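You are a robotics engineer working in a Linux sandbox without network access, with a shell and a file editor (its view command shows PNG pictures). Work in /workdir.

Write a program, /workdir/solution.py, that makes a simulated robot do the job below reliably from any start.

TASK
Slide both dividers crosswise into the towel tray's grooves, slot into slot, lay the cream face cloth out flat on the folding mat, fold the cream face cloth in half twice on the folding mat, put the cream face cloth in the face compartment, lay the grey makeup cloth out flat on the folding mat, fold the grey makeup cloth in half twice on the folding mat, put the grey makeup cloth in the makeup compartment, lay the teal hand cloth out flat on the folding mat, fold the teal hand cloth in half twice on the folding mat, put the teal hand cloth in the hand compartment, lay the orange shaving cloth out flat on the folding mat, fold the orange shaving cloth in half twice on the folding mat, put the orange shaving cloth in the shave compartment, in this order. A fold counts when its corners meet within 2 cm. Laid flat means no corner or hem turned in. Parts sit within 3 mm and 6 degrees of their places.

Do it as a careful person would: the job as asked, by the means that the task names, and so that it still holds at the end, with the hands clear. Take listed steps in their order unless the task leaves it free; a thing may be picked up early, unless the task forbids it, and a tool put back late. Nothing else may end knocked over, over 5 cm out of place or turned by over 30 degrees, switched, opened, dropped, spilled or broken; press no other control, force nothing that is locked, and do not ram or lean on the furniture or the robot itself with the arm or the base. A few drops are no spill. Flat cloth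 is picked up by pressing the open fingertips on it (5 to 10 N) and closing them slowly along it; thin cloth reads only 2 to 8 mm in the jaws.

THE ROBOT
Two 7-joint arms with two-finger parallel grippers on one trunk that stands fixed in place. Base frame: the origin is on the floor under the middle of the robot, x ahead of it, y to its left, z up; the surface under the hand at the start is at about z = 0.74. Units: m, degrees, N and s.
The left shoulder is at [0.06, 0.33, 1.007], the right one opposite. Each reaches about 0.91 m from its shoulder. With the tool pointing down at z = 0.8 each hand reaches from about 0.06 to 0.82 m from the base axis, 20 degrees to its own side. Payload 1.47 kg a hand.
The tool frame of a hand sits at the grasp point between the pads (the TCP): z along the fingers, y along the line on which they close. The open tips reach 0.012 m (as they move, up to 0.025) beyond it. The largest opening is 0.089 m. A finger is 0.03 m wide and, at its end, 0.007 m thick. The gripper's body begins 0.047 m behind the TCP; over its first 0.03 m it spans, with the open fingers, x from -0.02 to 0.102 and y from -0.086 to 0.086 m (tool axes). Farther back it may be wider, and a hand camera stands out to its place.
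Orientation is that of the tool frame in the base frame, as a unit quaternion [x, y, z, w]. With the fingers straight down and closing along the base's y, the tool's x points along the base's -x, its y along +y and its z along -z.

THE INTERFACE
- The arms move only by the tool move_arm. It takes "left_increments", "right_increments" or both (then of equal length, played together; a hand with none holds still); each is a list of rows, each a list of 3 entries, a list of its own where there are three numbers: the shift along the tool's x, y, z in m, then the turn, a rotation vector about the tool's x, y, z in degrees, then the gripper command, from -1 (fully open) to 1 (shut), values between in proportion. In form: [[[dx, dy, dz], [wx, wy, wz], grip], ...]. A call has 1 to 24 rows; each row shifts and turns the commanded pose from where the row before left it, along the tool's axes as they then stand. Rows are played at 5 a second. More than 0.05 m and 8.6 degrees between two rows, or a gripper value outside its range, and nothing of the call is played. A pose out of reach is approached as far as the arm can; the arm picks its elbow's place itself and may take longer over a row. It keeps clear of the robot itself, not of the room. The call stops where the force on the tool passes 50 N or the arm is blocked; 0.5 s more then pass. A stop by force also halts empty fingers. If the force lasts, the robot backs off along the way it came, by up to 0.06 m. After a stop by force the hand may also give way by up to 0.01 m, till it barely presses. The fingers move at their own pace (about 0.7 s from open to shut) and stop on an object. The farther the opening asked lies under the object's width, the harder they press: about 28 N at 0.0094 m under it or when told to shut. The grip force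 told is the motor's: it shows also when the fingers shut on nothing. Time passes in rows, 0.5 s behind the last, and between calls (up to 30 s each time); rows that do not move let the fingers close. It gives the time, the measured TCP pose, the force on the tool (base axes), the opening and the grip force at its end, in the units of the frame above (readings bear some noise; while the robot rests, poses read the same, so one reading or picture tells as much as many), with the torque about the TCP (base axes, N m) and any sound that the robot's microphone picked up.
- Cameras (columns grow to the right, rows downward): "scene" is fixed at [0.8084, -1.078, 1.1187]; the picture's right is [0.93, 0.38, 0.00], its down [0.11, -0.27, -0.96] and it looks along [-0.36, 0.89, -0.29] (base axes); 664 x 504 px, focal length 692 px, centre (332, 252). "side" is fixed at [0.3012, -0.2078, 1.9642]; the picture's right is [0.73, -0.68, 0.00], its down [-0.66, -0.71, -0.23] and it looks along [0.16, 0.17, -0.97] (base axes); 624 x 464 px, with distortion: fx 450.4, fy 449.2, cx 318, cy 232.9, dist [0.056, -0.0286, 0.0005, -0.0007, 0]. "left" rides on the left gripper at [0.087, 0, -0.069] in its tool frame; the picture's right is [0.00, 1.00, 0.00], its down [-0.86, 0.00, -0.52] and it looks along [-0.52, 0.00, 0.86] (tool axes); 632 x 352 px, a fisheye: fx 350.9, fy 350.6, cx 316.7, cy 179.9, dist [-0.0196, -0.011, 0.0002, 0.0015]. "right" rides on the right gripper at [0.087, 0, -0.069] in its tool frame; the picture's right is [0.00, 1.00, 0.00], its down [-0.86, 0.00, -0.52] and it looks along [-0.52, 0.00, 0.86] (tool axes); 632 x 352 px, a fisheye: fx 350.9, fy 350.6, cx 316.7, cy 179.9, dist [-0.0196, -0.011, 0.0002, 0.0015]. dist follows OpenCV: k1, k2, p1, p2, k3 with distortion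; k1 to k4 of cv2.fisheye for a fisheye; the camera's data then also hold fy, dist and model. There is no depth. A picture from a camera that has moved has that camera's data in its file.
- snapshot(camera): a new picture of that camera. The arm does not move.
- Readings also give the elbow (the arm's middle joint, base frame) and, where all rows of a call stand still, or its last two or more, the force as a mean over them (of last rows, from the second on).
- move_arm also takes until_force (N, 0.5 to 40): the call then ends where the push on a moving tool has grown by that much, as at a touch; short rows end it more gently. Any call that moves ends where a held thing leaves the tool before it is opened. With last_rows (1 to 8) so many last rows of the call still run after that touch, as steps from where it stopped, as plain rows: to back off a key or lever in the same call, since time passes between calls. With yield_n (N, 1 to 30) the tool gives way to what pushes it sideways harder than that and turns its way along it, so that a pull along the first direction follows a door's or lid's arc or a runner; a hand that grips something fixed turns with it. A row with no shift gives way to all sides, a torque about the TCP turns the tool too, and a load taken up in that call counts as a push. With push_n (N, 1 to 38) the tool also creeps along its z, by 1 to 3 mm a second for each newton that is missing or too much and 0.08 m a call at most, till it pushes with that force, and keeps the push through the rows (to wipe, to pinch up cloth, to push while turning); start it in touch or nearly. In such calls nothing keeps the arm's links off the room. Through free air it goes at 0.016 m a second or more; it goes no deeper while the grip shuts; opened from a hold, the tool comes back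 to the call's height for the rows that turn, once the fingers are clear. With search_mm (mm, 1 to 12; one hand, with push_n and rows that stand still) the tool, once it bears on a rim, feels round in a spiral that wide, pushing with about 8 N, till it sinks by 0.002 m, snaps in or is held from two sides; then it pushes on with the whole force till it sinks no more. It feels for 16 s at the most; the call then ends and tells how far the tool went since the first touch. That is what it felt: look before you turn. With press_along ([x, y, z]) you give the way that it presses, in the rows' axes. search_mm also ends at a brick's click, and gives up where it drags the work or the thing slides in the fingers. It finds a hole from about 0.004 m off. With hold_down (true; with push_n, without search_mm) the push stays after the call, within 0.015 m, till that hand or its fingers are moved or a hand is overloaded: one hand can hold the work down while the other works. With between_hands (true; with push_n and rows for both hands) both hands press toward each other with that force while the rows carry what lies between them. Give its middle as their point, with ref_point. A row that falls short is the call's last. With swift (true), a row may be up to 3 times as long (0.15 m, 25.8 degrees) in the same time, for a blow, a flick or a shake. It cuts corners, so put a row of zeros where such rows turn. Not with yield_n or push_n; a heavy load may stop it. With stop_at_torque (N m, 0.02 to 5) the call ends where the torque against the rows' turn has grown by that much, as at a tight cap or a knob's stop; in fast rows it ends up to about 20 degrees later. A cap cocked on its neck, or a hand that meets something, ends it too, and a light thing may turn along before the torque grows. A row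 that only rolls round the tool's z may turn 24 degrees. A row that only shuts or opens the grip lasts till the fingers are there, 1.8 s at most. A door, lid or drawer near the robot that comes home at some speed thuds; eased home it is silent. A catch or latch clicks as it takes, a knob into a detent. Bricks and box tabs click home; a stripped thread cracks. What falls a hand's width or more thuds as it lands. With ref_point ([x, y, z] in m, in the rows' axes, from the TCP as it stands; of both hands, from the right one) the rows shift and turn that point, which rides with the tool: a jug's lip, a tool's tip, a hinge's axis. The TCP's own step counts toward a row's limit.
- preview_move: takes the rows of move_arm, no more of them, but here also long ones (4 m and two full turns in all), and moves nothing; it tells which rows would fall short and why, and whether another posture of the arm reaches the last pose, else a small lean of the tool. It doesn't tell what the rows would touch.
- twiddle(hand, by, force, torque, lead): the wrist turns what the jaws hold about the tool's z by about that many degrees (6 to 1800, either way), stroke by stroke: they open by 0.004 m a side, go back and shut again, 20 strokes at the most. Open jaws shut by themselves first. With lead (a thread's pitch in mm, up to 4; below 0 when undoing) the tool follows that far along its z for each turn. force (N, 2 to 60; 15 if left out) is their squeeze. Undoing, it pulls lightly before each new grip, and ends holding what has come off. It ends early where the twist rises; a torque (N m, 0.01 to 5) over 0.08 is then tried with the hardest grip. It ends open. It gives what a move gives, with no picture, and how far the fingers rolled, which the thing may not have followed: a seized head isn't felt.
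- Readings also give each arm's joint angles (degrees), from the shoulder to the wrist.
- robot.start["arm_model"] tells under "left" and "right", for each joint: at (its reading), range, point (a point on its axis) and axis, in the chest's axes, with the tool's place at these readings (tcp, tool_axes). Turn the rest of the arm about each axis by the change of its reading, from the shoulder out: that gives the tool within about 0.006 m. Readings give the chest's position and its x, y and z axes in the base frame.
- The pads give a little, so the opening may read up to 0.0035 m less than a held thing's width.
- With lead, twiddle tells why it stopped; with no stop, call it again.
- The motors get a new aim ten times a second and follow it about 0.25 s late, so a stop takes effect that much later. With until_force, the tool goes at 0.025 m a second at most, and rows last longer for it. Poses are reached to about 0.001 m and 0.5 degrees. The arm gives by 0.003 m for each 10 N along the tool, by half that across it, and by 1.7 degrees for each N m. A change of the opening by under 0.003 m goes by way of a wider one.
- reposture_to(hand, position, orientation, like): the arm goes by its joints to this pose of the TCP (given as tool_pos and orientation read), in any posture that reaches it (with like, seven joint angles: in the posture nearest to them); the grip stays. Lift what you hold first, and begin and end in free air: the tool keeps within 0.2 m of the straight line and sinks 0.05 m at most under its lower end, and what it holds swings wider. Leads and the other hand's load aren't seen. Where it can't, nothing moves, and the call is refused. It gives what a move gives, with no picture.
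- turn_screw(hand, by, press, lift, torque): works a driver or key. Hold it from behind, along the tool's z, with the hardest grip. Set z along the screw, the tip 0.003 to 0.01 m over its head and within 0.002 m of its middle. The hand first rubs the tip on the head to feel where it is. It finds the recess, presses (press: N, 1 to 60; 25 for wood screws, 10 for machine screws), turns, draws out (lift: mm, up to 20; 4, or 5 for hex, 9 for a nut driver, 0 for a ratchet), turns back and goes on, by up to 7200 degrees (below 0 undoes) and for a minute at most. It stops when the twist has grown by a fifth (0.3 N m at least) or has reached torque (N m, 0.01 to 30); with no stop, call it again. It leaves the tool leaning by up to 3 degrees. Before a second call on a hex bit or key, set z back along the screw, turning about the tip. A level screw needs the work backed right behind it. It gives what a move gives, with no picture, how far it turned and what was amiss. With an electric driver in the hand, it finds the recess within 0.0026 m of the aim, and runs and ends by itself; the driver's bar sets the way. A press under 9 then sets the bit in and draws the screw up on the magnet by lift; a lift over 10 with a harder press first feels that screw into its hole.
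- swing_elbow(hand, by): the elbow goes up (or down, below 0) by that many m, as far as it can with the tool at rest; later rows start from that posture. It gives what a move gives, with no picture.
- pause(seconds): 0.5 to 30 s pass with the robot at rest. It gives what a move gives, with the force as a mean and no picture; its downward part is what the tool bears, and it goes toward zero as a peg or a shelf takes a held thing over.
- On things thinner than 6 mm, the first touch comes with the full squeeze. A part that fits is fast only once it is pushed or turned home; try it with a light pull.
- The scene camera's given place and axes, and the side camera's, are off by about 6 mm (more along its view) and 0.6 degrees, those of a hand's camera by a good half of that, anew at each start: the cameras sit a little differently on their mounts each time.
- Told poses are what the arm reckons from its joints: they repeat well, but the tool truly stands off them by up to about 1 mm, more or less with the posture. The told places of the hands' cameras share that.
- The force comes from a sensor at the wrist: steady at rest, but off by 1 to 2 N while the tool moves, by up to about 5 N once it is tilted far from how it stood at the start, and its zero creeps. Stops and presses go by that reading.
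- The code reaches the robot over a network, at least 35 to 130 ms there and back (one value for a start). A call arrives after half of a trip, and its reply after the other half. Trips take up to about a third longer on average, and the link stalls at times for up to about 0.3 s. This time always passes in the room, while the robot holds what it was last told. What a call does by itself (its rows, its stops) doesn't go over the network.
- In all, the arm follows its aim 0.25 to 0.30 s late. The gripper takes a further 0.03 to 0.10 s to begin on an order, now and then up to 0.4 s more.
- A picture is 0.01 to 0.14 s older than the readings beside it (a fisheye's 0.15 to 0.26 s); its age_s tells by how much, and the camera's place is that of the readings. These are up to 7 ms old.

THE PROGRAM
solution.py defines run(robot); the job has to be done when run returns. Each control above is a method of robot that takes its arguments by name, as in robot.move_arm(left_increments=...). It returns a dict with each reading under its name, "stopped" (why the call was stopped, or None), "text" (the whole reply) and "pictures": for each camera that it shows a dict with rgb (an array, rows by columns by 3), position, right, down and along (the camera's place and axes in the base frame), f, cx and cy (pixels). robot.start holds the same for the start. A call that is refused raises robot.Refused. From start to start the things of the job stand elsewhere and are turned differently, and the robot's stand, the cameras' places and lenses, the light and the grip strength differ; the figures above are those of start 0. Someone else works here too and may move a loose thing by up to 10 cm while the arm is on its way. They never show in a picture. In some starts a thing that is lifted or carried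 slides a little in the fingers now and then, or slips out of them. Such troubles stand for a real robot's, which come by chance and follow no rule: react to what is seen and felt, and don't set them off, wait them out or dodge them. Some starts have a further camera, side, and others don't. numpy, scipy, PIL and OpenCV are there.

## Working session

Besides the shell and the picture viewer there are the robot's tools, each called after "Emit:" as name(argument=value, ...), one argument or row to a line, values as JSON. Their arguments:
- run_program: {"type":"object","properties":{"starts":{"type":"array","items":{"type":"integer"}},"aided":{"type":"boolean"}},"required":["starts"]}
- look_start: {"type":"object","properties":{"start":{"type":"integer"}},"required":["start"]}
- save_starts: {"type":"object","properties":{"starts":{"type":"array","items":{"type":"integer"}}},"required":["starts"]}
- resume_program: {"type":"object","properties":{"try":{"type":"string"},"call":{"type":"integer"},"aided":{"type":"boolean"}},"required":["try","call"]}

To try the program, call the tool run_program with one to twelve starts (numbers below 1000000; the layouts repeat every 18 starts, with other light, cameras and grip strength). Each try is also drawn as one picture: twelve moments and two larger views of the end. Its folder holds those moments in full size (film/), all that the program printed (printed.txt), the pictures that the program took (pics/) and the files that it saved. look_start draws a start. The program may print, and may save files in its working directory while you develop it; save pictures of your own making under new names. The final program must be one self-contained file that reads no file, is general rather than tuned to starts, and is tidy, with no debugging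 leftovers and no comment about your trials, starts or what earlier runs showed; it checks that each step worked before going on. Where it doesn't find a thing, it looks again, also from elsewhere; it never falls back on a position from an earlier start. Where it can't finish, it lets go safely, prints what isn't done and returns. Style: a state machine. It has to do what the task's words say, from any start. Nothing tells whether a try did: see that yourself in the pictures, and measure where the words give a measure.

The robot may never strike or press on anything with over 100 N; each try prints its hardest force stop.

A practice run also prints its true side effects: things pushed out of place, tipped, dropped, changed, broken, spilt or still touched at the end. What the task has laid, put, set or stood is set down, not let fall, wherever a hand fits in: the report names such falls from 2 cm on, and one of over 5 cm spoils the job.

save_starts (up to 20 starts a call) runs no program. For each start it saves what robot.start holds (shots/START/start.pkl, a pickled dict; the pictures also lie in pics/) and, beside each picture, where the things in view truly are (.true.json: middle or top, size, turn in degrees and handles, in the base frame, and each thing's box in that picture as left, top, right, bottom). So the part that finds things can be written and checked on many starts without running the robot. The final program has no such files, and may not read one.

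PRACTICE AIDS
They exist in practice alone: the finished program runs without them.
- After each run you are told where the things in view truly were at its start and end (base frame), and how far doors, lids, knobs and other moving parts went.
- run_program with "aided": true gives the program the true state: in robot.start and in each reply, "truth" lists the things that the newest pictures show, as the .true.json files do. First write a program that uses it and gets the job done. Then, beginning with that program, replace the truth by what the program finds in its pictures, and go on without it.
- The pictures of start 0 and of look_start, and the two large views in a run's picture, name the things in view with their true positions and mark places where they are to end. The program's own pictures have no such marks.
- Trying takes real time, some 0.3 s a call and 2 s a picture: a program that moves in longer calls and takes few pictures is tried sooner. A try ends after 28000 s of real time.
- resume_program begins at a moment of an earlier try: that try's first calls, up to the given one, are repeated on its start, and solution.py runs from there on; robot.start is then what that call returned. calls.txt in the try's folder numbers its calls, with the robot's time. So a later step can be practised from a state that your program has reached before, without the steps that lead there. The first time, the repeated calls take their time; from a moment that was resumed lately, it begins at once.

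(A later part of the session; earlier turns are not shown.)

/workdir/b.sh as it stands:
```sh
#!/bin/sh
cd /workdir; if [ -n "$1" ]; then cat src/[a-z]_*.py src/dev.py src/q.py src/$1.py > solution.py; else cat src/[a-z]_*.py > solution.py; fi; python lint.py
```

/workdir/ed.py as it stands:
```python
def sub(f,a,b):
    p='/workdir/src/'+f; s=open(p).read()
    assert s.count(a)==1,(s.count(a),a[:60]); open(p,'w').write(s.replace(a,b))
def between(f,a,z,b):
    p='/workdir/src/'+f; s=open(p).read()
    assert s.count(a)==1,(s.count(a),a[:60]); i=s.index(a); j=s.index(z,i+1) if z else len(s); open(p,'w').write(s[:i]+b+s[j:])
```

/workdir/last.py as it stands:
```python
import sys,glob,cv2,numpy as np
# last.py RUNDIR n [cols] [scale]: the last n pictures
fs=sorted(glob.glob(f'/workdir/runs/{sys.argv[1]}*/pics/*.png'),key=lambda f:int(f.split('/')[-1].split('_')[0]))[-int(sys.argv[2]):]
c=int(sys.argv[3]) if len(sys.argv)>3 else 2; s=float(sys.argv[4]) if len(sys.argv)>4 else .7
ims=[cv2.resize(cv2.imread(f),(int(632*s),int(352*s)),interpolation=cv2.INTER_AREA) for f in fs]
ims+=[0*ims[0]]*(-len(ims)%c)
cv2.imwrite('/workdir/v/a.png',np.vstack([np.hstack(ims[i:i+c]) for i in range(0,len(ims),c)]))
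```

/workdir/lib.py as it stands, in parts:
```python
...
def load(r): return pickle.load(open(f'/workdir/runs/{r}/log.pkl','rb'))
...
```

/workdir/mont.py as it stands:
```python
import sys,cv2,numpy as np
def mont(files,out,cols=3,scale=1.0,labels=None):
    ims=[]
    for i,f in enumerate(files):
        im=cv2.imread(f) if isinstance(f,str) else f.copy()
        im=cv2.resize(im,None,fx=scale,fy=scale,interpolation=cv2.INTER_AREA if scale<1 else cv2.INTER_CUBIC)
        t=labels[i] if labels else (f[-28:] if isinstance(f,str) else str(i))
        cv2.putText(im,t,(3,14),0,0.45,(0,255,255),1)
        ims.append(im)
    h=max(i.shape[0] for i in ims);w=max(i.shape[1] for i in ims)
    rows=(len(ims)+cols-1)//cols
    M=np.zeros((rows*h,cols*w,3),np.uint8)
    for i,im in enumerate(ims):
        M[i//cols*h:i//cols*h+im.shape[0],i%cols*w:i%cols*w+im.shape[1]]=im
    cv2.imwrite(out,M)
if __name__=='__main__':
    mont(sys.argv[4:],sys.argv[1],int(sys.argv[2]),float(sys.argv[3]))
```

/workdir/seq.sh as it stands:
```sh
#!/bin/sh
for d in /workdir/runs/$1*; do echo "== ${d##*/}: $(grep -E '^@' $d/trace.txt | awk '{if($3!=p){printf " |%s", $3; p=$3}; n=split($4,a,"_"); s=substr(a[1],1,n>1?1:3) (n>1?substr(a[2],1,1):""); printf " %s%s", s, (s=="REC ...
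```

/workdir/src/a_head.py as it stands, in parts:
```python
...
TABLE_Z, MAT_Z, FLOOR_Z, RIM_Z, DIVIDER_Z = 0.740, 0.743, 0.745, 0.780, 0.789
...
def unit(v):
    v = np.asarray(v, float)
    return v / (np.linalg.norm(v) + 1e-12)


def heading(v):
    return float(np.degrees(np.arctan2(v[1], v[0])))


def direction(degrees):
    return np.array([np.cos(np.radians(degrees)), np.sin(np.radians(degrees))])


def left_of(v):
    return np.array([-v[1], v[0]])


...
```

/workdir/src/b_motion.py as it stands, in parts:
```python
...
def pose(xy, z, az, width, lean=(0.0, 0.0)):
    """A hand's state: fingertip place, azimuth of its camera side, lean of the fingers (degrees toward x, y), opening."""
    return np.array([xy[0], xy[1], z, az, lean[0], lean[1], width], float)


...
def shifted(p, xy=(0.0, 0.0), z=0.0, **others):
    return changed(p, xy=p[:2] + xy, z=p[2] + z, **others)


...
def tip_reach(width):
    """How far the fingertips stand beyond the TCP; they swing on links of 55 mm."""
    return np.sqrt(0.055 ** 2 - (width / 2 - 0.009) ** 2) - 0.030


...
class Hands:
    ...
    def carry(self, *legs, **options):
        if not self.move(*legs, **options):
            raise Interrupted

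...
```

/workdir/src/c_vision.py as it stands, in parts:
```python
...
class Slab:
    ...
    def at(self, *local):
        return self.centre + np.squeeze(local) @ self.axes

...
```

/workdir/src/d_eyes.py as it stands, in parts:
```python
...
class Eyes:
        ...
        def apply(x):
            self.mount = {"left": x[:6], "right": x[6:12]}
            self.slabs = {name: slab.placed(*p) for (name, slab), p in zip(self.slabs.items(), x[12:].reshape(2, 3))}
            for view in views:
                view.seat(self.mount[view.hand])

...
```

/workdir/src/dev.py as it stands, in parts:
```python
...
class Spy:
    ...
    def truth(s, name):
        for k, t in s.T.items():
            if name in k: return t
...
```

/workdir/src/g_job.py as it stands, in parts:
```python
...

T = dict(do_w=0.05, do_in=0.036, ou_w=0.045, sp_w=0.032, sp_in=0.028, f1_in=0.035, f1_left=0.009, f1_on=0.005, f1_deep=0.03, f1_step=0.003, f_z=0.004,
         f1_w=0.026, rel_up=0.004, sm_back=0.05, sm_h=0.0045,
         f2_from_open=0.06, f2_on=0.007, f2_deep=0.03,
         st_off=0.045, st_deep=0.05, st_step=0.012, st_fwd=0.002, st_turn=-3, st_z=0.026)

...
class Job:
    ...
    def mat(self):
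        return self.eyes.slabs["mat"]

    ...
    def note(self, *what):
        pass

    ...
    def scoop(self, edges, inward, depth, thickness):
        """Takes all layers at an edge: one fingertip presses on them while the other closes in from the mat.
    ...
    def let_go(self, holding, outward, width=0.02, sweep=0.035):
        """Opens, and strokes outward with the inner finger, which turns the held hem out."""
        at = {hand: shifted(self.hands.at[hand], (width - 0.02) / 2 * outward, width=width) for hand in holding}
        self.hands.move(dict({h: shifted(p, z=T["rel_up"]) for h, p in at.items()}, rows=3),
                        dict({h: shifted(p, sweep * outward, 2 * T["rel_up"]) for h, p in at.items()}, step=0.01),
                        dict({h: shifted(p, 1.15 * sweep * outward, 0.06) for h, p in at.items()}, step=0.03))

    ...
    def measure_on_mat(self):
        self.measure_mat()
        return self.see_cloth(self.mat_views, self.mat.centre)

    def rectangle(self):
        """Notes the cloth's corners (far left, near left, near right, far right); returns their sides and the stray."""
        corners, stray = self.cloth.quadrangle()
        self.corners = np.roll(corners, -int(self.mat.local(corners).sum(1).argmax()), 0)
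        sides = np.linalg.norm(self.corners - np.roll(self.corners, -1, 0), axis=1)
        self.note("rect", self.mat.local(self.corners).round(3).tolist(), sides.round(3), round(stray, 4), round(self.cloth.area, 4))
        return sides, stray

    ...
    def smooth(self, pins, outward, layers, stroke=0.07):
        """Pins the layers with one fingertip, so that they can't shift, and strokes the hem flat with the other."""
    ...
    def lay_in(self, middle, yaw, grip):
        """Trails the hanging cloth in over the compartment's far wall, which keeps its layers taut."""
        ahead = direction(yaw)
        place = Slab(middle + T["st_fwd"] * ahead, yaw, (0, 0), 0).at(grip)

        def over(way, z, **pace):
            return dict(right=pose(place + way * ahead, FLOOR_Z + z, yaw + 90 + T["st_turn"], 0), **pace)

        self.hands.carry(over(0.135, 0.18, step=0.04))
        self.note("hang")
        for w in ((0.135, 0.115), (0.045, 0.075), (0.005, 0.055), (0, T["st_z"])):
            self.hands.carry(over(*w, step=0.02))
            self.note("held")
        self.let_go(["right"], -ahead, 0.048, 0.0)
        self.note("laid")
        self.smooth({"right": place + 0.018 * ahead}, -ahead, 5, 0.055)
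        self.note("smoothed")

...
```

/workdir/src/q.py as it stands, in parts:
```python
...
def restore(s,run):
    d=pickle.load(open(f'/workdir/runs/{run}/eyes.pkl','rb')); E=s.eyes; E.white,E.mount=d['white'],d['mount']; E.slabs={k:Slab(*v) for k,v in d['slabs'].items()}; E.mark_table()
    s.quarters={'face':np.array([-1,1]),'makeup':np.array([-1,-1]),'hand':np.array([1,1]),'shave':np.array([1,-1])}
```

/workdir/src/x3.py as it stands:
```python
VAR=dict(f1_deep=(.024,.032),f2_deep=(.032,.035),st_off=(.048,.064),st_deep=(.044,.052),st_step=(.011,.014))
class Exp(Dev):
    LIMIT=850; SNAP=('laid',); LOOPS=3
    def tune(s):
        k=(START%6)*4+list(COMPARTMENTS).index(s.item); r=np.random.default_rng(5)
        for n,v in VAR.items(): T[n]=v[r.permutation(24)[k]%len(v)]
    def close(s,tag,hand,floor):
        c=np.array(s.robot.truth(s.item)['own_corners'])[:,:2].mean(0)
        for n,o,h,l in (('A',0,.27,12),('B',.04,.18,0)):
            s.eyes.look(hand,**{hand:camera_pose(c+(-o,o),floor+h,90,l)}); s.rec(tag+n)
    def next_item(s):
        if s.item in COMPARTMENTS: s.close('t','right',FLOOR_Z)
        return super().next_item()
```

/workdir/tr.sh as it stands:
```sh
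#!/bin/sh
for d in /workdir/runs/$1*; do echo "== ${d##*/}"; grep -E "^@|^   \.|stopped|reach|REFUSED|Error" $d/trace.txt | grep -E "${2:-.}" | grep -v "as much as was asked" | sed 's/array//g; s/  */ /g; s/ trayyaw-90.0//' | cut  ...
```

View /workdir/v/a.png

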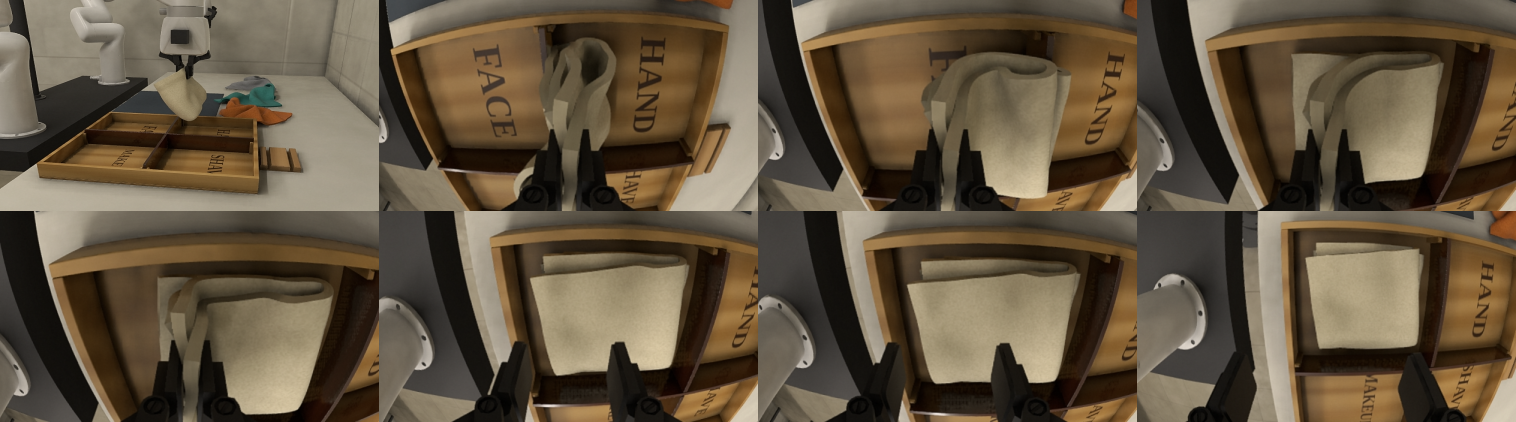

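```bash
cd /workdir
cat > src/x2.py <<'E'
class Exp(Dev):
    SNAP=('scoop','held','laid')
    def true(s):
        c=np.array(s.robot.truth('cream')['own_corners'])*1e3
        return str([(c[i]-c[3]).round().astype(int).tolist() for i in (2,1,0)])
    def run(s):
        restore(s,'018_start3010'); s.todo=['cream']; H=s.hands
        for kind,depth,lean in (('s',.055,0),('s',.055,25),('s',.055,25),('m',.062,0),('m',.062,0)):
            s.measure_on_mat(); s.rectangle(); s.note(kind,depth,lean)
            fl,nl,nr,fr=s.corners; ahead=unit(fl+fr-nl-nr)
            edge,inw,az=((nr+fr)/2,left_of(ahead),heading(ahead)) if kind=='s' else (nl+.055*unit(nr-nl),ahead,heading(ahead)+90)
            s.scoop({'right':(edge,az)},inw,depth,.012); held=H.at['right']
            to=direction(90*round(heading(inw)/90)); az=90*round(az/90); place=s.mat.at(-.04,.03)-.02*to
            H.carry(*[dict(right=shifted(held,w*inw,z),step=.025) for w,z in ((.014,.036),(.06,.09),(.06,.17))],dict(right=pose(place+.135*to,MAT_Z+.17,az,0)))
            s.note('hang')
            H.carry(*[dict(right=pose(place+w*to,MAT_Z+z,az,0,lean*to),step=.02) for w,z in ((.135,.11),(.045,.05),(.01,.03),(0,.024))]); s.note('held')
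            s.let_go(['right'],-to,.04 if kind=='s' else .055,0); s.note('laid')
E
./b.sh x2
```

```text
built ok 1484 lines
```

Emit:
resume_program(
  try="018_start3010",
  call=105,
  aided=true,
)

```text
start 3010: the program ran to its end; ended at 293 s after 55 calls; force stops 0; side effects: none; picture: runs/033_start3010/film.png
truly, at the start (base frame, m): short tray divider middle [0.645, -0.42, 0.766], turned -90.0 degrees; long tray divider middle [0.685, -0.42, 0.766], turned -90.0 degrees; cream face cloth middle [0.323, 0.295, 0.76], its own corners [[0.255, 0.229, 0.743], [0.34, 0.251, 0.743], [0.408, 0.245, 0.746], [0.283, 0.416, 0.748]], 37% lying open; folding mat top [0.365, 0.0, 0.743], turned -90.0 degrees; face compartment top [0.339, -0.305, 0.745], turned -90.0 degrees; grey makeup cloth middle [0.625, 0.327, 0.76], its own corners [[0.678, 0.252, 0.743], [0.662, 0.342, 0.743], [0.661, 0.418, 0.743], [0.51, 0.281, 0.748]], 36% lying open; makeup compartment top [0.339, -0.476, 0.745], turned -90.0 degrees; teal hand cloth middle [0.622, 0.113, 0.758], its own corners [[0.626, 0.202, 0.749], [0.677, 0.11, 0.743], [0.49, 0.065, 0.746], [0.702, 0.032, 0.745]], 37% lying open; hand compartment top [0.52, -0.305, 0.745], turned -90.0 degrees; orange shaving cloth middle [0.596, -0.111, 0.759], its own corners [[0.535, -0.031, 0.743], [0.551, -0.126, 0.743], [0.55, -0.201, 0.745], [0.722, -0.068, 0.749]], 39% lying open; shave compartment top [0.52, -0.476, 0.745], turned -90.0 degrees; bamboo towel tray middle [0.43, -0.39, 0.76], turned -90.0 degrees
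truly, at the end (base frame, m): short tray divider middle [0.438, -0.395, 0.767], turned -90.0 degrees; long tray divider middle [0.438, -0.394, 0.767], turned 0.0 degrees; cream face cloth middle [0.319, 0.016, 0.756], its own corners [[0.249, 0.037, 0.758], [0.249, 0.071, 0.753], [0.245, 0.066, 0.746], [0.269, 0.088, 0.748]], 27% lying open; folding mat top [0.365, 0.0, 0.743], turned -90.0 degrees; face compartment top [0.346, -0.31, 0.745], turned -90.0 degrees; grey makeup cloth middle [0.625, 0.327, 0.76], its own corners [[0.678, 0.252, 0.743], [0.662, 0.342, 0.743], [0.661, 0.418, 0.743], [0.51, 0.281, 0.748]], 36% lying open; makeup compartment top [0.347, -0.481, 0.745], turned -90.0 degrees; teal hand cloth middle [0.622, 0.113, 0.758], its own corners [[0.626, 0.202, 0.749], [0.677, 0.11, 0.743], [0.49, 0.065, 0.746], [0.702, 0.032, 0.745]], 37% lying open; hand compartment top [0.527, -0.309, 0.745], turned -90.0 degrees; orange shaving cloth middle [0.596, -0.111, 0.759], its own corners [[0.535, -0.031, 0.743], [0.551, -0.126, 0.743], [0.55, -0.201, 0.745], [0.722, -0.068, 0.749]], 39% lying open; shave compartment top [0.528, -0.48, 0.745], turned -90.0 degrees
wall 352 began 21:48:12
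```

```bash
cd /workdir; ./tr.sh 033 . 110; python last.py 033 25 5 0.5
```

```text
== 033_start3010
 . rect [[-0.013, 0.123], [-0.144, 0.132], [-0.141, -0.001], [-0.01, 0.002]] [0.131 0.133 0.132 0.121] 0.0068 
 . s 0.055 0 | [[-11, -6, 8], [-8, 4, 17], [6, -16, 18]]
 . scoop 0.016 | [[-11, -7, 6], [-8, 2, 15], [4, -19, 17]]
 . hang | [[-12, 20, 16], [-9, 33, 16], [-6, 36, 48]]
 . held | [[-20, -7, 5], [-13, 3, 14], [-13, -26, 16]]
 . laid | [[-20, -8, 5], [-14, 1, 14], [-14, -27, 16]]
 . rect [[0.02, 0.093], [-0.112, 0.087], [-0.097, -0.044], [0.028, -0.03]] [0.132 0.132 0.126 0.123] 0.0056 0.
 . s 0.055 25 | [[-20, -8, 5], [-14, 1, 14], [-14, -27, 16]]
 . scoop 0.0168 | [[-20, -8, 5], [-13, 0, 13], [-13, -29, 16]]
 . hang | [[-22, 14, 13], [-17, 22, 15], [-22, 25, 54]]
 . held | [[-25, -9, 4], [-16, -3, 12], [-24, -39, 15]]
 . laid | [[-25, -10, 4], [-17, -3, 12], [-24, -38, 16]]
 . rect [[0.02, 0.091], [-0.112, 0.089], [-0.102, -0.042], [0.026, -0.032]] [0.132 0.131 0.128 0.123] 0.0069 0
 . s 0.055 25 | [[-25, -10, 4], [-17, -3, 12], [-24, -38, 16]]
 . scoop 0.0168 | [[-25, -10, 4], [-15, -4, 12], [-23, -38, 15]]
 . hang | [[-25, 11, 19], [-17, 20, 21], [-27, 21, 63]]
 . held | [[-26, -13, 3], [-15, -10, 10], [-27, -48, 13]]
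 . laid | [[-25, -14, 3], [-14, -10, 11], [-27, -46, 14]]
 . rect [[0.027, 0.089], [-0.104, 0.099], [-0.107, -0.036], [0.023, -0.035]] [0.132 0.135 0.13 0.125] 0.0115 0
 . m 0.062 0 | [[-25, -14, 3], [-14, -10, 11], [-27, -46, 14]]
 . scoop 0.0151 | [[-2, -15, 2], [0, -9, 38], [3, -35, 49]]
 . hang | [[-2, -14, -1], [17, -5, 27], [24, -34, 38]]
 . held | [[0, -16, 7], [20, -7, 38], [25, -36, 47]]
 . laid | [[-25, -18, -2], [-17, -14, 6], [-23, -52, 12]]
 . rect [[0.012, 0.083], [-0.124, 0.08], [-0.108, -0.051], [0.02, -0.039]] [0.136 0.132 0.129 0.122] 0.0115 0.
 . m 0.062 0 | [[-25, -18, -2], [-17, -14, 6], [-23, -52, 12]]
 . scoop 0.016 | [[1, -19, -1], [-3, -14, 18], [15, -40, 15]]
 . hang | [[-1, -18, -1], [6, -12, 17], [19, -40, 9]]
 . held | [[0, -17, 0], [6, -11, 18], [20, -39, 11]]
 . laid | [[-24, -22, -2], [-20, -17, 5], [-20, -51, 10]]
```

View /workdir/v/a.png

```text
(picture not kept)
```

```bash
cd /workdir; python - <<'E'
from lib import *
for run in ('029_start3010','030_start3010','033_start3010'):
    for i,(n,k,r) in enumerate(load(run)):
        if 'push_n' in k:
            R=Rotation.from_quat(r['right_orientation']); w=r['right_grip_width']
            print(run[:3],i,w,[((r['right_tool_pos']+R.apply([0,s*(w/2+.0035),tip_reach(w)])-[.365,0,.743])*1e3).round(1)[[0,2]] for s in (1,-1)],r['right_force'],r['right_finger_force'])
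E
```

```text
029 5 0.0147 [array([-99.2,  12.8]), array([-98.7,   3.4])] [0.2, 2.3, 7.4] 28.0
029 14 0.0124 [array([-59.9,  12.8]), array([-77.2,   4.3])] [-0.3, -0.7, 7.8] 26.1
029 28 0.0128 [array([-47.5,  11.9]), array([-65.2,   3.2])] [-2.1, 0.5, 6.8] 27.7
030 5 0.0061 [array([89.8,  3.9]), array([102.5,   0.8])] [3.2, -0.1, 6.3] 8.6
030 15 0.0076 [array([-75. ,   0.8]), array([-75.2,   6.2])] [-1.8, -4.2, 8.8] 10.4
030 27 0.0252 [array([-121.3,   12.1]), array([-150.8,   -0.6])] [-40.7, -3.3, -13.3] 25.8
033 5 0.016 [array([-73.6,   2. ]), array([-73.3,  12.1])] [-0.2, -2.7, 7.7] 24.3
033 16 0.0168 [array([-37.7,   3.8]), array([-39.4,  14.3])] [-1.0, -2.2, 6.4] 26.9
033 27 0.0168 [array([-40. ,   5.2]), array([-40.9,  15.6])] [-1.4, -3.4, 6.6] 26.6
033 38 0.0151 [array([-43.5,  12.9]), array([-63.4,   3.3])] [-1.9, -0.2, 7.9] 28.1
033 49 0.016 [array([-55.2,  13.3]), array([-75.8,   3.1])] [-3.7, 1.1, 6.6] 27.2
```

```bash
cd /workdir && python - <<'E'
from ed import *
between('g_job.py','        self.hands.carry(over(0.135, 0.18','        self.note("smoothed")','''        self.hands.carry(over(0.125, 0.17, step=0.04))
        self.note("hang")
        self.hands.carry(*[over(*stage, step=0.02) for stage in ((0.125, 0.10), (0.05, 0.07), (0.02, 0.05), (0, T["st_z"]))])
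        self.note("held")
        self.let_go(["right"], -ahead, 0.055, 0.0)
        self.note("laid")
        self.smooth({"right": place}, -ahead, 5, 0.055)
''')
sub('g_job.py','st_off=0.045, st_deep=0.05, st_step=0.012','st_off=0.055, st_deep=0.062, st_step=0.0095')
sub('g_job.py','f1_on=0.005','f1_on=0.008')
sub('g_job.py','f2_on=0.007','f2_on=0.009')
E
sed -i "1s/.*/VAR=dict(f1_deep=(.024,.032),f2_deep=(.031,.034),st_off=(.05,.064),st_deep=(.06,.068))/" src/x3.py; sed -i "s/SNAP=('laid',)/SNAP=('held',)/" src/x3.py; ./b.sh x3
```

```text
built ok 1479 lines
```

Emit:
run_program(
  starts=[3124,3125,3126,3127,3128,3129],
  aided=true,
)

```text
start 3124: the program ran to its end; ended at 713 s after 340 calls; force stops 0; side effects: none; picture: runs/034_start3124/film.png
truly, at the start (base frame, m): short tray divider middle [0.695, -0.47, 0.766], turned -90.0 degrees; long tray divider middle [0.735, -0.47, 0.766], turned -90.0 degrees; cream face cloth middle [0.39, 0.271, 0.76], its own corners [[0.324, 0.208, 0.745], [0.406, 0.234, 0.743], [0.486, 0.24, 0.744], [0.332, 0.389, 0.75]], 36% lying open; folding mat top [0.415, -0.05, 0.743], turned -90.0 degrees; face compartment top [0.389, -0.355, 0.745], turned -90.0 degrees; grey makeup cloth middle [0.688, 0.335, 0.759], its own corners [[0.761, 0.271, 0.743], [0.722, 0.358, 0.742], [0.709, 0.426, 0.747], [0.578, 0.26, 0.748]], 36% lying open; makeup compartment top [0.389, -0.526, 0.745], turned -90.0 degrees; teal hand cloth middle [0.686, 0.085, 0.759], its own corners [[0.694, 0.181, 0.758], [0.75, 0.092, 0.743], [0.549, 0.059, 0.747], [0.768, 0.001, 0.746]], 39% lying open; hand compartment top [0.57, -0.355, 0.745], turned -90.0 degrees; orange shaving cloth middle [0.649, -0.137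, 0.759], its own corners [[0.595, -0.063, 0.743], [0.577, -0.164, 0.744], [0.587, -0.221, 0.743], [0.771, -0.101, 0.748]], 38% lying open; shave compartment top [0.57, -0.526, 0.745], turned -90.0 degrees; bamboo towel tray middle [0.48, -0.44, 0.76], turned -90.0 degrees
truly, at the end (base frame, m): short tray divider middle [0.482, -0.446, 0.767], turned -90.0 degrees; long tray divider middle [0.482, -0.446, 0.767], turned 0.0 degrees; cream face cloth middle [0.396, -0.366, 0.758], its own corners [[0.33, -0.313, 0.764], [0.329, -0.3, 0.756], [0.337, -0.305, 0.751], [0.334, -0.315, 0.748]], 27% lying open; folding mat top [0.415, -0.05, 0.743], turned -90.0 degrees; face compartment top [0.391, -0.361, 0.745], turned -90.0 degrees; grey makeup cloth middle [0.391, -0.536, 0.758], its own corners [[0.32, -0.482, 0.751], [0.332, -0.484, 0.748], [0.339, -0.479, 0.769], [0.325, -0.468, 0.758]], 27% lying open; makeup compartment top [0.391, -0.532, 0.745], turned -90.0 degrees; teal hand cloth middle [0.572, -0.365, 0.758], its own corners [[0.504, -0.309, 0.753], [0.512, -0.297, 0.758], [0.517, -0.308, 0.772], [0.502, -0.315, 0.749]], 27% lying open; hand compartment top [0.572, -0.361, 0.745], turned -90.0 degrees; orange shaving cloth middle [0.572, -0.536, 0.757], its own corners [[0.51, -0.469, 0.759], [0.504, -0.478, 0.752], [0.507, -0.49, 0.748], [0.511, -0.482, 0.765]], 28% lying open; shave compartment top [0.572, -0.532, 0.745], turned -90.0 degrees; bamboo towel tray middle [0.482, -0.446, 0.76], turned -90.0 degrees
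wall 1958 began 22:04:38

start 3125: the program ran to its end; ended at 780 s after 379 calls; force stops 1, the hardest at 56 N; side effects: none; picture: runs/034_start3125/film.png
truly, at the start (base frame, m): short tray divider middle [0.645, -0.27, 0.766], turned -90.0 degrees; long tray divider middle [0.685, -0.27, 0.766], turned -90.0 degrees; cream face cloth middle [0.336, 0.432, 0.759], its own corners [[0.27, 0.365, 0.743], [0.356, 0.397, 0.742], [0.433, 0.41, 0.745], [0.274, 0.548, 0.75]], 36% lying open; folding mat top [0.365, 0.15, 0.743], turned -90.0 degrees; face compartment top [0.34, -0.155, 0.745], turned -90.0 degrees; grey makeup cloth middle [0.648, 0.498, 0.76], its own corners [[0.701, 0.423, 0.743], [0.687, 0.515, 0.743], [0.69, 0.585, 0.748], [0.531, 0.451, 0.749]], 37% lying open; makeup compartment top [0.34, -0.325, 0.745], turned -90.0 degrees; teal hand cloth middle [0.633, 0.289, 0.762], its own corners [[0.635, 0.364, 0.746], [0.694, 0.279, 0.743], [0.502, 0.245, 0.749], [0.71, 0.31, 0.77]], 25% lying open; hand compartment top [0.521, -0.155, 0.745], turned -90.0 degrees; orange shaving cloth middle [0.596, 0.04, 0.759], its own corners [[0.535, 0.119, 0.743], [0.551, 0.024, 0.743], [0.55, -0.051, 0.745], [0.722, 0.082, 0.749]], 39% lying open; shave compartment top [0.521, -0.325, 0.745], turned -90.0 degrees; bamboo towel tray middle [0.43, -0.24, 0.76], turned -90.0 degrees
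truly, at the end (base frame, m): short tray divider middle [0.433, -0.245, 0.767], turned -90.0 degrees; long tray divider middle [0.433, -0.245, 0.767], turned 0.0 degrees; cream face cloth middle [0.343, -0.163, 0.757], its own corners [[0.287, -0.103, 0.748], [0.288, -0.096, 0.754], [0.291, -0.091, 0.758], [0.276, -0.107, 0.766]], 28% lying open; folding mat top [0.365, 0.15, 0.743], turned -90.0 degrees; face compartment top [0.343, -0.16, 0.745], turned -90.0 degrees; grey makeup cloth middle [0.341, -0.335, 0.757], its own corners [[0.313, -0.264, 0.761], [0.272, -0.279, 0.761], [0.273, -0.274, 0.748], [0.272, -0.276, 0.755]], 28% lying open; makeup compartment top [0.342, -0.331, 0.745], turned -90.0 degrees; teal hand cloth middle [0.52, -0.164, 0.757], its own corners [[0.47, -0.092, 0.752], [0.46, -0.097, 0.757], [0.462, -0.101, 0.766], [0.462, -0.11, 0.748]], 27% lying open; hand compartment top [0.524, -0.16, 0.745], turned -90.0 degrees; orange shaving cloth middle [0.521, -0.333, 0.757], its own corners [[0.465, -0.264, 0.755], [0.465, -0.27, 0.765], [0.46, -0.28, 0.748], [0.466, -0.262, 0.749]], 26% lying open; shave compartment top [0.523, -0.331, 0.745], turned -90.0 degrees; bamboo towel tray middle [0.433, -0.245, 0.76], turned -90.0 degrees
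wall 2121 began 22:04:40

start 3126: the program ran to its end; ended at 812 s after 377 calls; force stops 1, the hardest at 70 N; side effects: none; picture: runs/034_start3126/film.png
truly, at the start (base frame, m): short tray divider middle [0.695, -0.37, 0.766], turned -90.0 degrees; long tray divider middle [0.735, -0.37, 0.766], turned -90.0 degrees; cream face cloth middle [0.394, 0.348, 0.759], its own corners [[0.314, 0.286, 0.743], [0.412, 0.312, 0.742], [0.49, 0.313, 0.746], [0.343, 0.471, 0.748]], 38% lying open; folding mat top [0.415, 0.05, 0.743], turned -90.0 degrees; face compartment top [0.389, -0.255, 0.745], turned -90.0 degrees; grey makeup cloth middle [0.703, 0.374, 0.759], its own corners [[0.756, 0.299, 0.743], [0.755, 0.401, 0.744], [0.748, 0.463, 0.743], [0.589, 0.323, 0.747]], 37% lying open; makeup compartment top [0.389, -0.426, 0.745], turned -90.0 degrees; teal hand cloth middle [0.672, 0.163, 0.758], its own corners [[0.676, 0.252, 0.749], [0.727, 0.16, 0.743], [0.54, 0.115, 0.746], [0.752, 0.082, 0.745]], 37% lying open; hand compartment top [0.57, -0.255, 0.745], turned -90.0 degrees; orange shaving cloth middle [0.646, -0.061, 0.759], its own corners [[0.585, 0.019, 0.743], [0.601, -0.076, 0.743], [0.6, -0.151, 0.745], [0.772, -0.018, 0.749]], 39% lying open; shave compartment top [0.57, -0.426, 0.745], turned -90.0 degrees; bamboo towel tray middle [0.48, -0.34, 0.76], turned -90.0 degrees
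truly, at the end (base frame, m): short tray divider middle [0.487, -0.346, 0.767], turned -89.0 degrees; long tray divider middle [0.487, -0.345, 0.767], turned 1.0 degrees; cream face cloth middle [0.397, -0.264, 0.757], its own corners [[0.341, -0.207, 0.768], [0.332, -0.207, 0.748], [0.34, -0.198, 0.753], [0.34, -0.197, 0.759]], 26% lying open; folding mat top [0.415, 0.05, 0.743], turned -90.0 degrees; face compartment top [0.395, -0.261, 0.745], turned -89.0 degrees; grey makeup cloth middle [0.402, -0.436, 0.757], its own corners [[0.334, -0.378, 0.763], [0.347, -0.365, 0.76], [0.356, -0.369, 0.752], [0.341, -0.385, 0.752]], 27% lying open; makeup compartment top [0.397, -0.432, 0.745], turned -89.0 degrees; teal hand cloth middle [0.57, -0.261, 0.757], its own corners [[0.514, -0.201, 0.766], [0.508, -0.194, 0.756], [0.516, -0.193, 0.751], [0.51, -0.206, 0.748]], 27% lying open; hand compartment top [0.576, -0.259, 0.745], turned -89.0 degrees; orange shaving cloth middle [0.577, -0.435, 0.758], its own corners [[0.53, -0.368, 0.752], [0.524, -0.371, 0.748], [0.526, -0.372, 0.766], [0.523, -0.359, 0.761]], 27% lying open; shave compartment top [0.578, -0.43, 0.745], turned -89.0 degrees; bamboo towel tray middle [0.487, -0.346, 0.76], turned -89.0 degrees
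wall 2196 began 22:04:40

start 3127: the program ran to its end; ended at 696 s after 332 calls; force stops 0; side effects: none; picture: runs/034_start3127/film.png
truly, at the start (base frame, m): short tray divider middle [0.695, -0.37, 0.766], turned -90.0 degrees; long tray divider middle [0.735, -0.37, 0.766], turned -90.0 degrees; cream face cloth middle [0.366, 0.338, 0.759], its own corners [[0.294, 0.284, 0.743], [0.393, 0.267, 0.744], [0.458, 0.285, 0.743], [0.33, 0.457, 0.748]], 37% lying open; folding mat top [0.415, 0.05, 0.743], turned -90.0 degrees; face compartment top [0.389, -0.255, 0.745], turned -90.0 degrees; grey makeup cloth middle [0.714, 0.391, 0.76], its own corners [[0.777, 0.313, 0.743], [0.752, 0.406, 0.742], [0.741, 0.488, 0.745], [0.603, 0.328, 0.748]], 36% lying open; makeup compartment top [0.389, -0.426, 0.745], turned -90.0 degrees; teal hand cloth middle [0.672, 0.163, 0.758], its own corners [[0.676, 0.252, 0.749], [0.727, 0.16, 0.743], [0.54, 0.115, 0.746], [0.752, 0.082, 0.745]], 37% lying open; hand compartment top [0.57, -0.255, 0.745], turned -90.0 degrees; orange shaving cloth middle [0.646, -0.061, 0.759], its own corners [[0.585, 0.019, 0.743], [0.601, -0.076, 0.743], [0.6, -0.151, 0.745], [0.772, -0.018, 0.749]], 39% lying open; shave compartment top [0.57, -0.426, 0.745], turned -90.0 degrees; bamboo towel tray middle [0.48, -0.34, 0.76], turned -90.0 degrees
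truly, at the end (base frame, m): short tray divider middle [0.487, -0.344, 0.767], turned -90.0 degrees; long tray divider middle [0.487, -0.344, 0.767], turned 0.0 degrees; cream face cloth middle [0.404, -0.263, 0.757], its own corners [[0.338, -0.205, 0.763], [0.35, -0.194, 0.76], [0.349, -0.198, 0.753], [0.347, -0.201, 0.748]], 28% lying open; folding mat top [0.415, 0.05, 0.743], turned -90.0 degrees; face compartment top [0.396, -0.259, 0.745], turned -90.0 degrees; grey makeup cloth middle [0.397, -0.428, 0.757], its own corners [[0.328, -0.381, 0.762], [0.34, -0.359, 0.761], [0.34, -0.36, 0.752], [0.333, -0.371, 0.748]], 28% lying open; makeup compartment top [0.396, -0.43, 0.745], turned -90.0 degrees; teal hand cloth middle [0.573, -0.259, 0.757], its own corners [[0.504, -0.212, 0.76], [0.518, -0.191, 0.759], [0.517, -0.19, 0.752], [0.508, -0.204, 0.748]], 28% lying open; hand compartment top [0.577, -0.259, 0.745], turned -90.0 degrees; orange shaving cloth middle [0.586, -0.432, 0.758], its own corners [[0.527, -0.365, 0.757], [0.536, -0.366, 0.752], [0.526, -0.376, 0.748], [0.519, -0.375, 0.759]], 28% lying open; shave compartment top [0.577, -0.43, 0.745], turned -90.0 degrees; bamboo towel tray middle [0.487, -0.344, 0.76], turned -90.0 degrees
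wall 1887 began 22:04:30

start 3128: the program ran to its end; ended at 717 s after 340 calls; force stops 0; side effects: none; picture: runs/034_start3128/film.png
truly, at the start (base frame, m): short tray divider middle [0.695, -0.37, 0.766], turned -90.0 degrees; long tray divider middle [0.735, -0.37, 0.766], turned -90.0 degrees; cream face cloth middle [0.376, 0.374, 0.759], its own corners [[0.306, 0.32, 0.743], [0.402, 0.301, 0.744], [0.463, 0.316, 0.743], [0.341, 0.495, 0.748]], 37% lying open; folding mat top [0.415, 0.05, 0.743], turned -90.0 degrees; face compartment top [0.389, -0.255, 0.745], turned -90.0 degrees; grey makeup cloth middle [0.673, 0.418, 0.761], its own corners [[0.732, 0.34, 0.743], [0.712, 0.437, 0.742], [0.719, 0.505, 0.746], [0.553, 0.372, 0.747]], 36% lying open; makeup compartment top [0.389, -0.426, 0.745], turned -90.0 degrees; teal hand cloth middle [0.68, 0.174, 0.757], its own corners [[0.665, 0.262, 0.746], [0.734, 0.185, 0.743], [0.549, 0.108, 0.749], [0.779, 0.102, 0.746]], 39% lying open; hand compartment top [0.57, -0.255, 0.745], turned -90.0 degrees; orange shaving cloth middle [0.646, -0.061, 0.759], its own corners [[0.585, 0.019, 0.743], [0.601, -0.076, 0.743], [0.6, -0.151, 0.745], [0.772, -0.018, 0.749]], 39% lying open; shave compartment top [0.57, -0.426, 0.745], turned -90.0 degrees; bamboo towel tray middle [0.48, -0.34, 0.76], turned -90.0 degrees
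truly, at the end (base frame, m): short tray divider middle [0.483, -0.348, 0.767], turned -90.0 degrees; long tray divider middle [0.483, -0.347, 0.767], turned 0.0 degrees; cream face cloth middle [0.392, -0.265, 0.758], its own corners [[0.338, -0.202, 0.765], [0.331, -0.198, 0.756], [0.341, -0.201, 0.752], [0.326, -0.212, 0.752]], 26% lying open; folding mat top [0.415, 0.05, 0.743], turned -90.0 degrees; face compartment top [0.392, -0.262, 0.745], turned -90.0 degrees; grey makeup cloth middle [0.392, -0.438, 0.757], its own corners [[0.327, -0.376, 0.762], [0.336, -0.37, 0.76], [0.348, -0.367, 0.753], [0.338, -0.381, 0.749]], 28% lying open; makeup compartment top [0.392, -0.433, 0.745], turned -90.0 degrees; teal hand cloth middle [0.569, -0.266, 0.757], its own corners [[0.504, -0.214, 0.748], [0.512, -0.205, 0.768], [0.512, -0.2, 0.76], [0.508, -0.197, 0.752]], 27% lying open; hand compartment top [0.573, -0.262, 0.745], turned -90.0 degrees; orange shaving cloth middle [0.573, -0.435, 0.757], its own corners [[0.508, -0.38, 0.762], [0.519, -0.366, 0.759], [0.52, -0.368, 0.753], [0.512, -0.375, 0.749]], 27% lying open; shave compartment top [0.573, -0.433, 0.745], turned -90.0 degrees; bamboo towel tray middle [0.483, -0.348, 0.76], turned -90.0 degrees
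wall 1962 began 22:04:40

start 3129: the program ran to its end; ended at 713 s after 362 calls; force stops 1, the hardest at 54 N; side effects: none; picture: runs/034_start3129/film.png
truly, at the start (base frame, m): short tray divider middle [0.745, -0.32, 0.766], turned -90.0 degrees; long tray divider middle [0.785, -0.32, 0.766], turned -90.0 degrees; cream face cloth middle [0.45, 0.422, 0.761], its own corners [[0.38, 0.353, 0.743], [0.474, 0.386, 0.743], [0.547, 0.408, 0.745], [0.382, 0.534, 0.746]], 35% lying open; folding mat top [0.465, 0.1, 0.743], turned -90.0 degrees; face compartment top [0.439, -0.205, 0.745], turned -90.0 degrees; grey makeup cloth middle [0.732, 0.439, 0.758], its own corners [[0.759, 0.317, 0.744], [0.778, 0.452, 0.743], [0.775, 0.53, 0.746], [0.61, 0.399, 0.749]], 41% lying open; makeup compartment top [0.439, -0.376, 0.745], turned -90.0 degrees; teal hand cloth middle [0.722, 0.213, 0.758], its own corners [[0.726, 0.302, 0.749], [0.777, 0.21, 0.743], [0.59, 0.165, 0.746], [0.802, 0.132, 0.745]], 37% lying open; hand compartment top [0.62, -0.205, 0.745], turned -90.0 degrees; orange shaving cloth middle [0.696, -0.011, 0.759], its own corners [[0.635, 0.069, 0.743], [0.651, -0.026, 0.743], [0.65, -0.101, 0.745], [0.822, 0.032, 0.749]], 39% lying open; shave compartment top [0.62, -0.376, 0.745], turned -90.0 degrees; bamboo towel tray middle [0.53, -0.29, 0.76], turned -90.0 degrees
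truly, at the end (base frame, m): short tray divider middle [0.533, -0.299, 0.767], turned -90.0 degrees; long tray divider middle [0.533, -0.298, 0.767], turned 0.0 degrees; cream face cloth middle [0.434, -0.216, 0.757], its own corners [[0.369, -0.152, 0.757], [0.382, -0.145, 0.761], [0.382, -0.158, 0.768], [0.368, -0.161, 0.748]], 27% lying open; folding mat top [0.465, 0.1, 0.743], turned -90.0 degrees; face compartment top [0.441, -0.213, 0.745], turned -90.0 degrees; grey makeup cloth middle [0.45, -0.382, 0.757], its own corners [[0.38, -0.332, 0.762], [0.387, -0.32, 0.761], [0.395, -0.318, 0.754], [0.39, -0.324, 0.748]], 28% lying open; makeup compartment top [0.442, -0.384, 0.745], turned -90.0 degrees; teal hand cloth middle [0.624, -0.217, 0.757], its own corners [[0.565, -0.164, 0.748], [0.57, -0.148, 0.751], [0.558, -0.157, 0.756], [0.558, -0.162, 0.762]], 27% lying open; hand compartment top [0.622, -0.213, 0.745], turned -90.0 degrees; orange shaving cloth middle [0.623, -0.382, 0.757], its own corners [[0.566, -0.326, 0.765], [0.561, -0.315, 0.761], [0.561, -0.316, 0.752], [0.564, -0.326, 0.748]], 27% lying open; shave compartment top [0.623, -0.384, 0.745], turned -90.0 degrees; bamboo towel tray middle [0.532, -0.299, 0.76], turned -90.0 degrees
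wall 1984 began 22:04:38
```

```bash
cd /workdir; ./seq.sh 034; python st.py 034 f2 STOW | cut -c1-150
```

```text
== 034_start3124:  |short SUR TD ID SD |long TD ID SD |cream CM FC DO OU INS SPR INS FO FA STO |grey CM FC DO OU INS SPR INS SPR INS SPR INS FO FA STO |teal CM FC DO OU INS SPR INS FO FA STO |orange CM FC DO OU INS SPR INS FO FA STO |REVIEW ->
== 034_start3125:  |short SUR TD ID SD |long TD ID SD |cream CM FC DO OU INS SPR INS SPR INS FO FA STO |grey CM FC DO OU INS SPR INS SPR INS FO FA STO |teal CM FC DO OU INS SPR INS SPR REC@242 FC DO OU INS SPR INS FO FA STO |orange CM FC DO OU INS SPR INS SPR INS FO FA STO |REVIEW ->
== 034_start3126:  |short SUR TD ID SD |long TD ID SD |cream CM CM FC DO OU INS SPR INS SPR INS FO FA STO |grey CM FC DO OU INS SPR INS FO FA STO |teal CM FC DO OU INS SPR INS FO REC@237 FC DO OU INS SPR INS FO FA STO |orange CM FC DO OU INS SPR INS SPR INS FO FA STO |REVIEW ->
== 034_start3127:  |short SUR TD ID SD |long TD ID SD |cream CM CM FC DO OU INS SPR INS FO FA STO |grey CM FC DO OU INS SPR INS FO FA STO |teal CM FC DO OU INS SPR INS FO FA STO |orange CM FC DO OU INS SPR INS FO FA STO |REVIEW ->
== 034_start3128:  |short SUR TD ID SD |long TD ID SD |cream CM FC DO OU INS SPR INS FO FA STO |grey CM FC DO OU INS SPR INS FO FA STO |teal CM FC DO OU INS SPR INS SPR INS FO FA STO |orange CM FC DO REC@269 FC DO OU INS SPR INS SPR INS FO FA STO |REVIEW ->
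== 034_start3129:  |short SUR TD ID SD |long TD ID SD |cream CM CM FC DO OU INS SPR INS FO FA STO |grey CM FC DO OU INS SPR INS FO FA STO |teal CM FC DO OU INS SPR INS FO REC@226 FC DO OU INS SPR INS FO FA STO |orange CM FC DO OU INS SPR INS SPR INS FO FA STO |REVIEW ->
{'f1_deep': [0.024, 0.032], 'f2_deep': [0.031, 0.034], 'st_off': [0.05, 0.064], 'st_deep': [0.06, 0.068]}
3124 cr 1101 1:(12,7,8)(-3,8,5) f:(11,7)(-2,11)(-2,1)=14/19h41 S:(3,10)(-5,15)(-4,2)=16/18h41 
3124 gr 0000 1:(-5,7,8)(-14,10,6) f:(-6,6)(-4,19)(7,6)=19/25h41 S:(-12,2)(-7,16)(7,5)=19/26h41 
3124 te 1101 1:(1,3,7)(-15,11,8) f:(1,4)(0,14)(9,3)=14/26h36 S:(2,6)(10,18)(15,7)=21/28h36 
3124 or 0100 1:(-1,7,6)(-10,9,6) f:(-2,5)(3,15)(8,4)=15/20h30 S:(-3,12)(3,21)(4,8)=21/24h31 
3125 cr 1110 1:(3,6,7)(0,6,8) f:(3,7)(2,12)(-2,-2)=15/22h41 S:(1,7)(4,11)(-11,-5)=22/23h38 
3125 gr 1000 1:(-11,-9,9)(36,2,7) f:(-10,-7)(29,7)(-9,-8)=41/42h38 S:(-1,-2)(40,10)(-1,-5)=44/44h33 
3125 te 0010 1:(10,13,9)(-5,12,7) f:(10,15)(-1,11)(3,9)=18/24h34 S:(8,18)(-2,13)(0,9)=20/20h35 
3125 or 0111 1:(-3,9,11)(-7,9,11) f:(-2,17)(-3,15)(2,11)=17/24h38 S:(6,18)(5,16)(5,10)=19/20h39 
3126 cr 0011 1:(7,6,11)(-8,10,11) f:(7,6)(-3,5)(1,-1)=10/23h37 S:(8,9)(8,10)(9,0)=13/22h41 
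3126 gr 1100 1:(14,8,4)(1,11,5) f:(14,7)(5,10)(-1,-1)=17/21h40 S:(15,16)(6,20)(-7,7)=24/26h40 
3126 te 1110 1:(232,9,12)(246,26,3) RECOVER
3126 te 1110 1:(10,8,6)(-12,12,7) f:(10,9)(0,7)(9,2)=13/20h43 S:(6,13)(-2,12)(4,5)=14/19h41 
3126 or 1010 1:(11,4,8)(-12,11,2) f:(11,4)(2,12)(11,2)=13/22h40 S:(6,3)(-1,12)(2,-1)=13/18h42 
3127 cr 1000 1:(14,8,3)(6,9,6) f:(13,7)(10,10)(0,2)=15/18h40 S:(2,3)(3,7)(-9,-4)=16/18h40 
3127 gr 0001 1:(10,10,6)(0,13,6) f:(9,9)(3,6)(-4,-8)=21/24h39 S:(7,11)(7,12)(-5,-10)=25/26h41 
3127 te 1011 1:(6,7,10)(0,12,3) f:(8,11)(3,7)(-5,-11)=26/27h39 S:(9,14)(10,13)(-4,-8)=26/27h41 
3127 or 1110 1:(10,8,6)(0,11,0) f:(10,9)(1,7)(-3,-1)=16/19h35 S:(10,10)(1,11)(-7,1)=19/20h34 
3128 cr 1101 1:(16,9,3)(-14,16,8) f:(16,10)(-2,9)(8,7)=19/22h43 S:(14,11)(4,14)(12,10)=18/20h46 
3128 gr 1110 1:(13,9,6)(2,13,6) f:(13,10)(3,4)(-2,0)=18/22h40 S:(10,14)(-2,11)(-11,5)=23/25h38 
3128 te 0011 1:(-1,9,7)(-8,14,10) f:(0,10)(-6,4)(2,2)=10/24h31 S:(4,17)(8,14)(8,9)=17/23h31 
3128 or 0001 1:(11,8,6)(1,10,5) f:(11,7)(7,8)(0,-2)=14/19h41 S:(8,7)(7,9)(-4,-5)=18/19h41 
3129 cr 0011 1:(2,7,10)(-9,7,10) f:(1,7)(4,11)(9,0)=12/25h35 S:(1,9)(14,16)(14,3)=21/25h34 
3129 gr 0100 1:(10,7,5)(0,11,6) f:(9,7)(1,4)(-2,-4)=16/20h40 S:(5,6)(-3,4)(-10,-8)=21/22h41 
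3129 te 0101 1:(236,-27,13)(237,-14,22) RECOVER
3129 te 0101 1:(10,9,11)(-1,11,11) f:(10,11)(1,2)(2,-1)=15/19h38 S:(5,16)(-7,7)(-7,2)=18/21h37 
3129 or 0011 1:(-6,9,7)(-11,12,6) f:(-6,8)(-12,4)(-2,0)=13/19h43 S:(-3,10)(-3,11)(2,0)=12/17h41 
```

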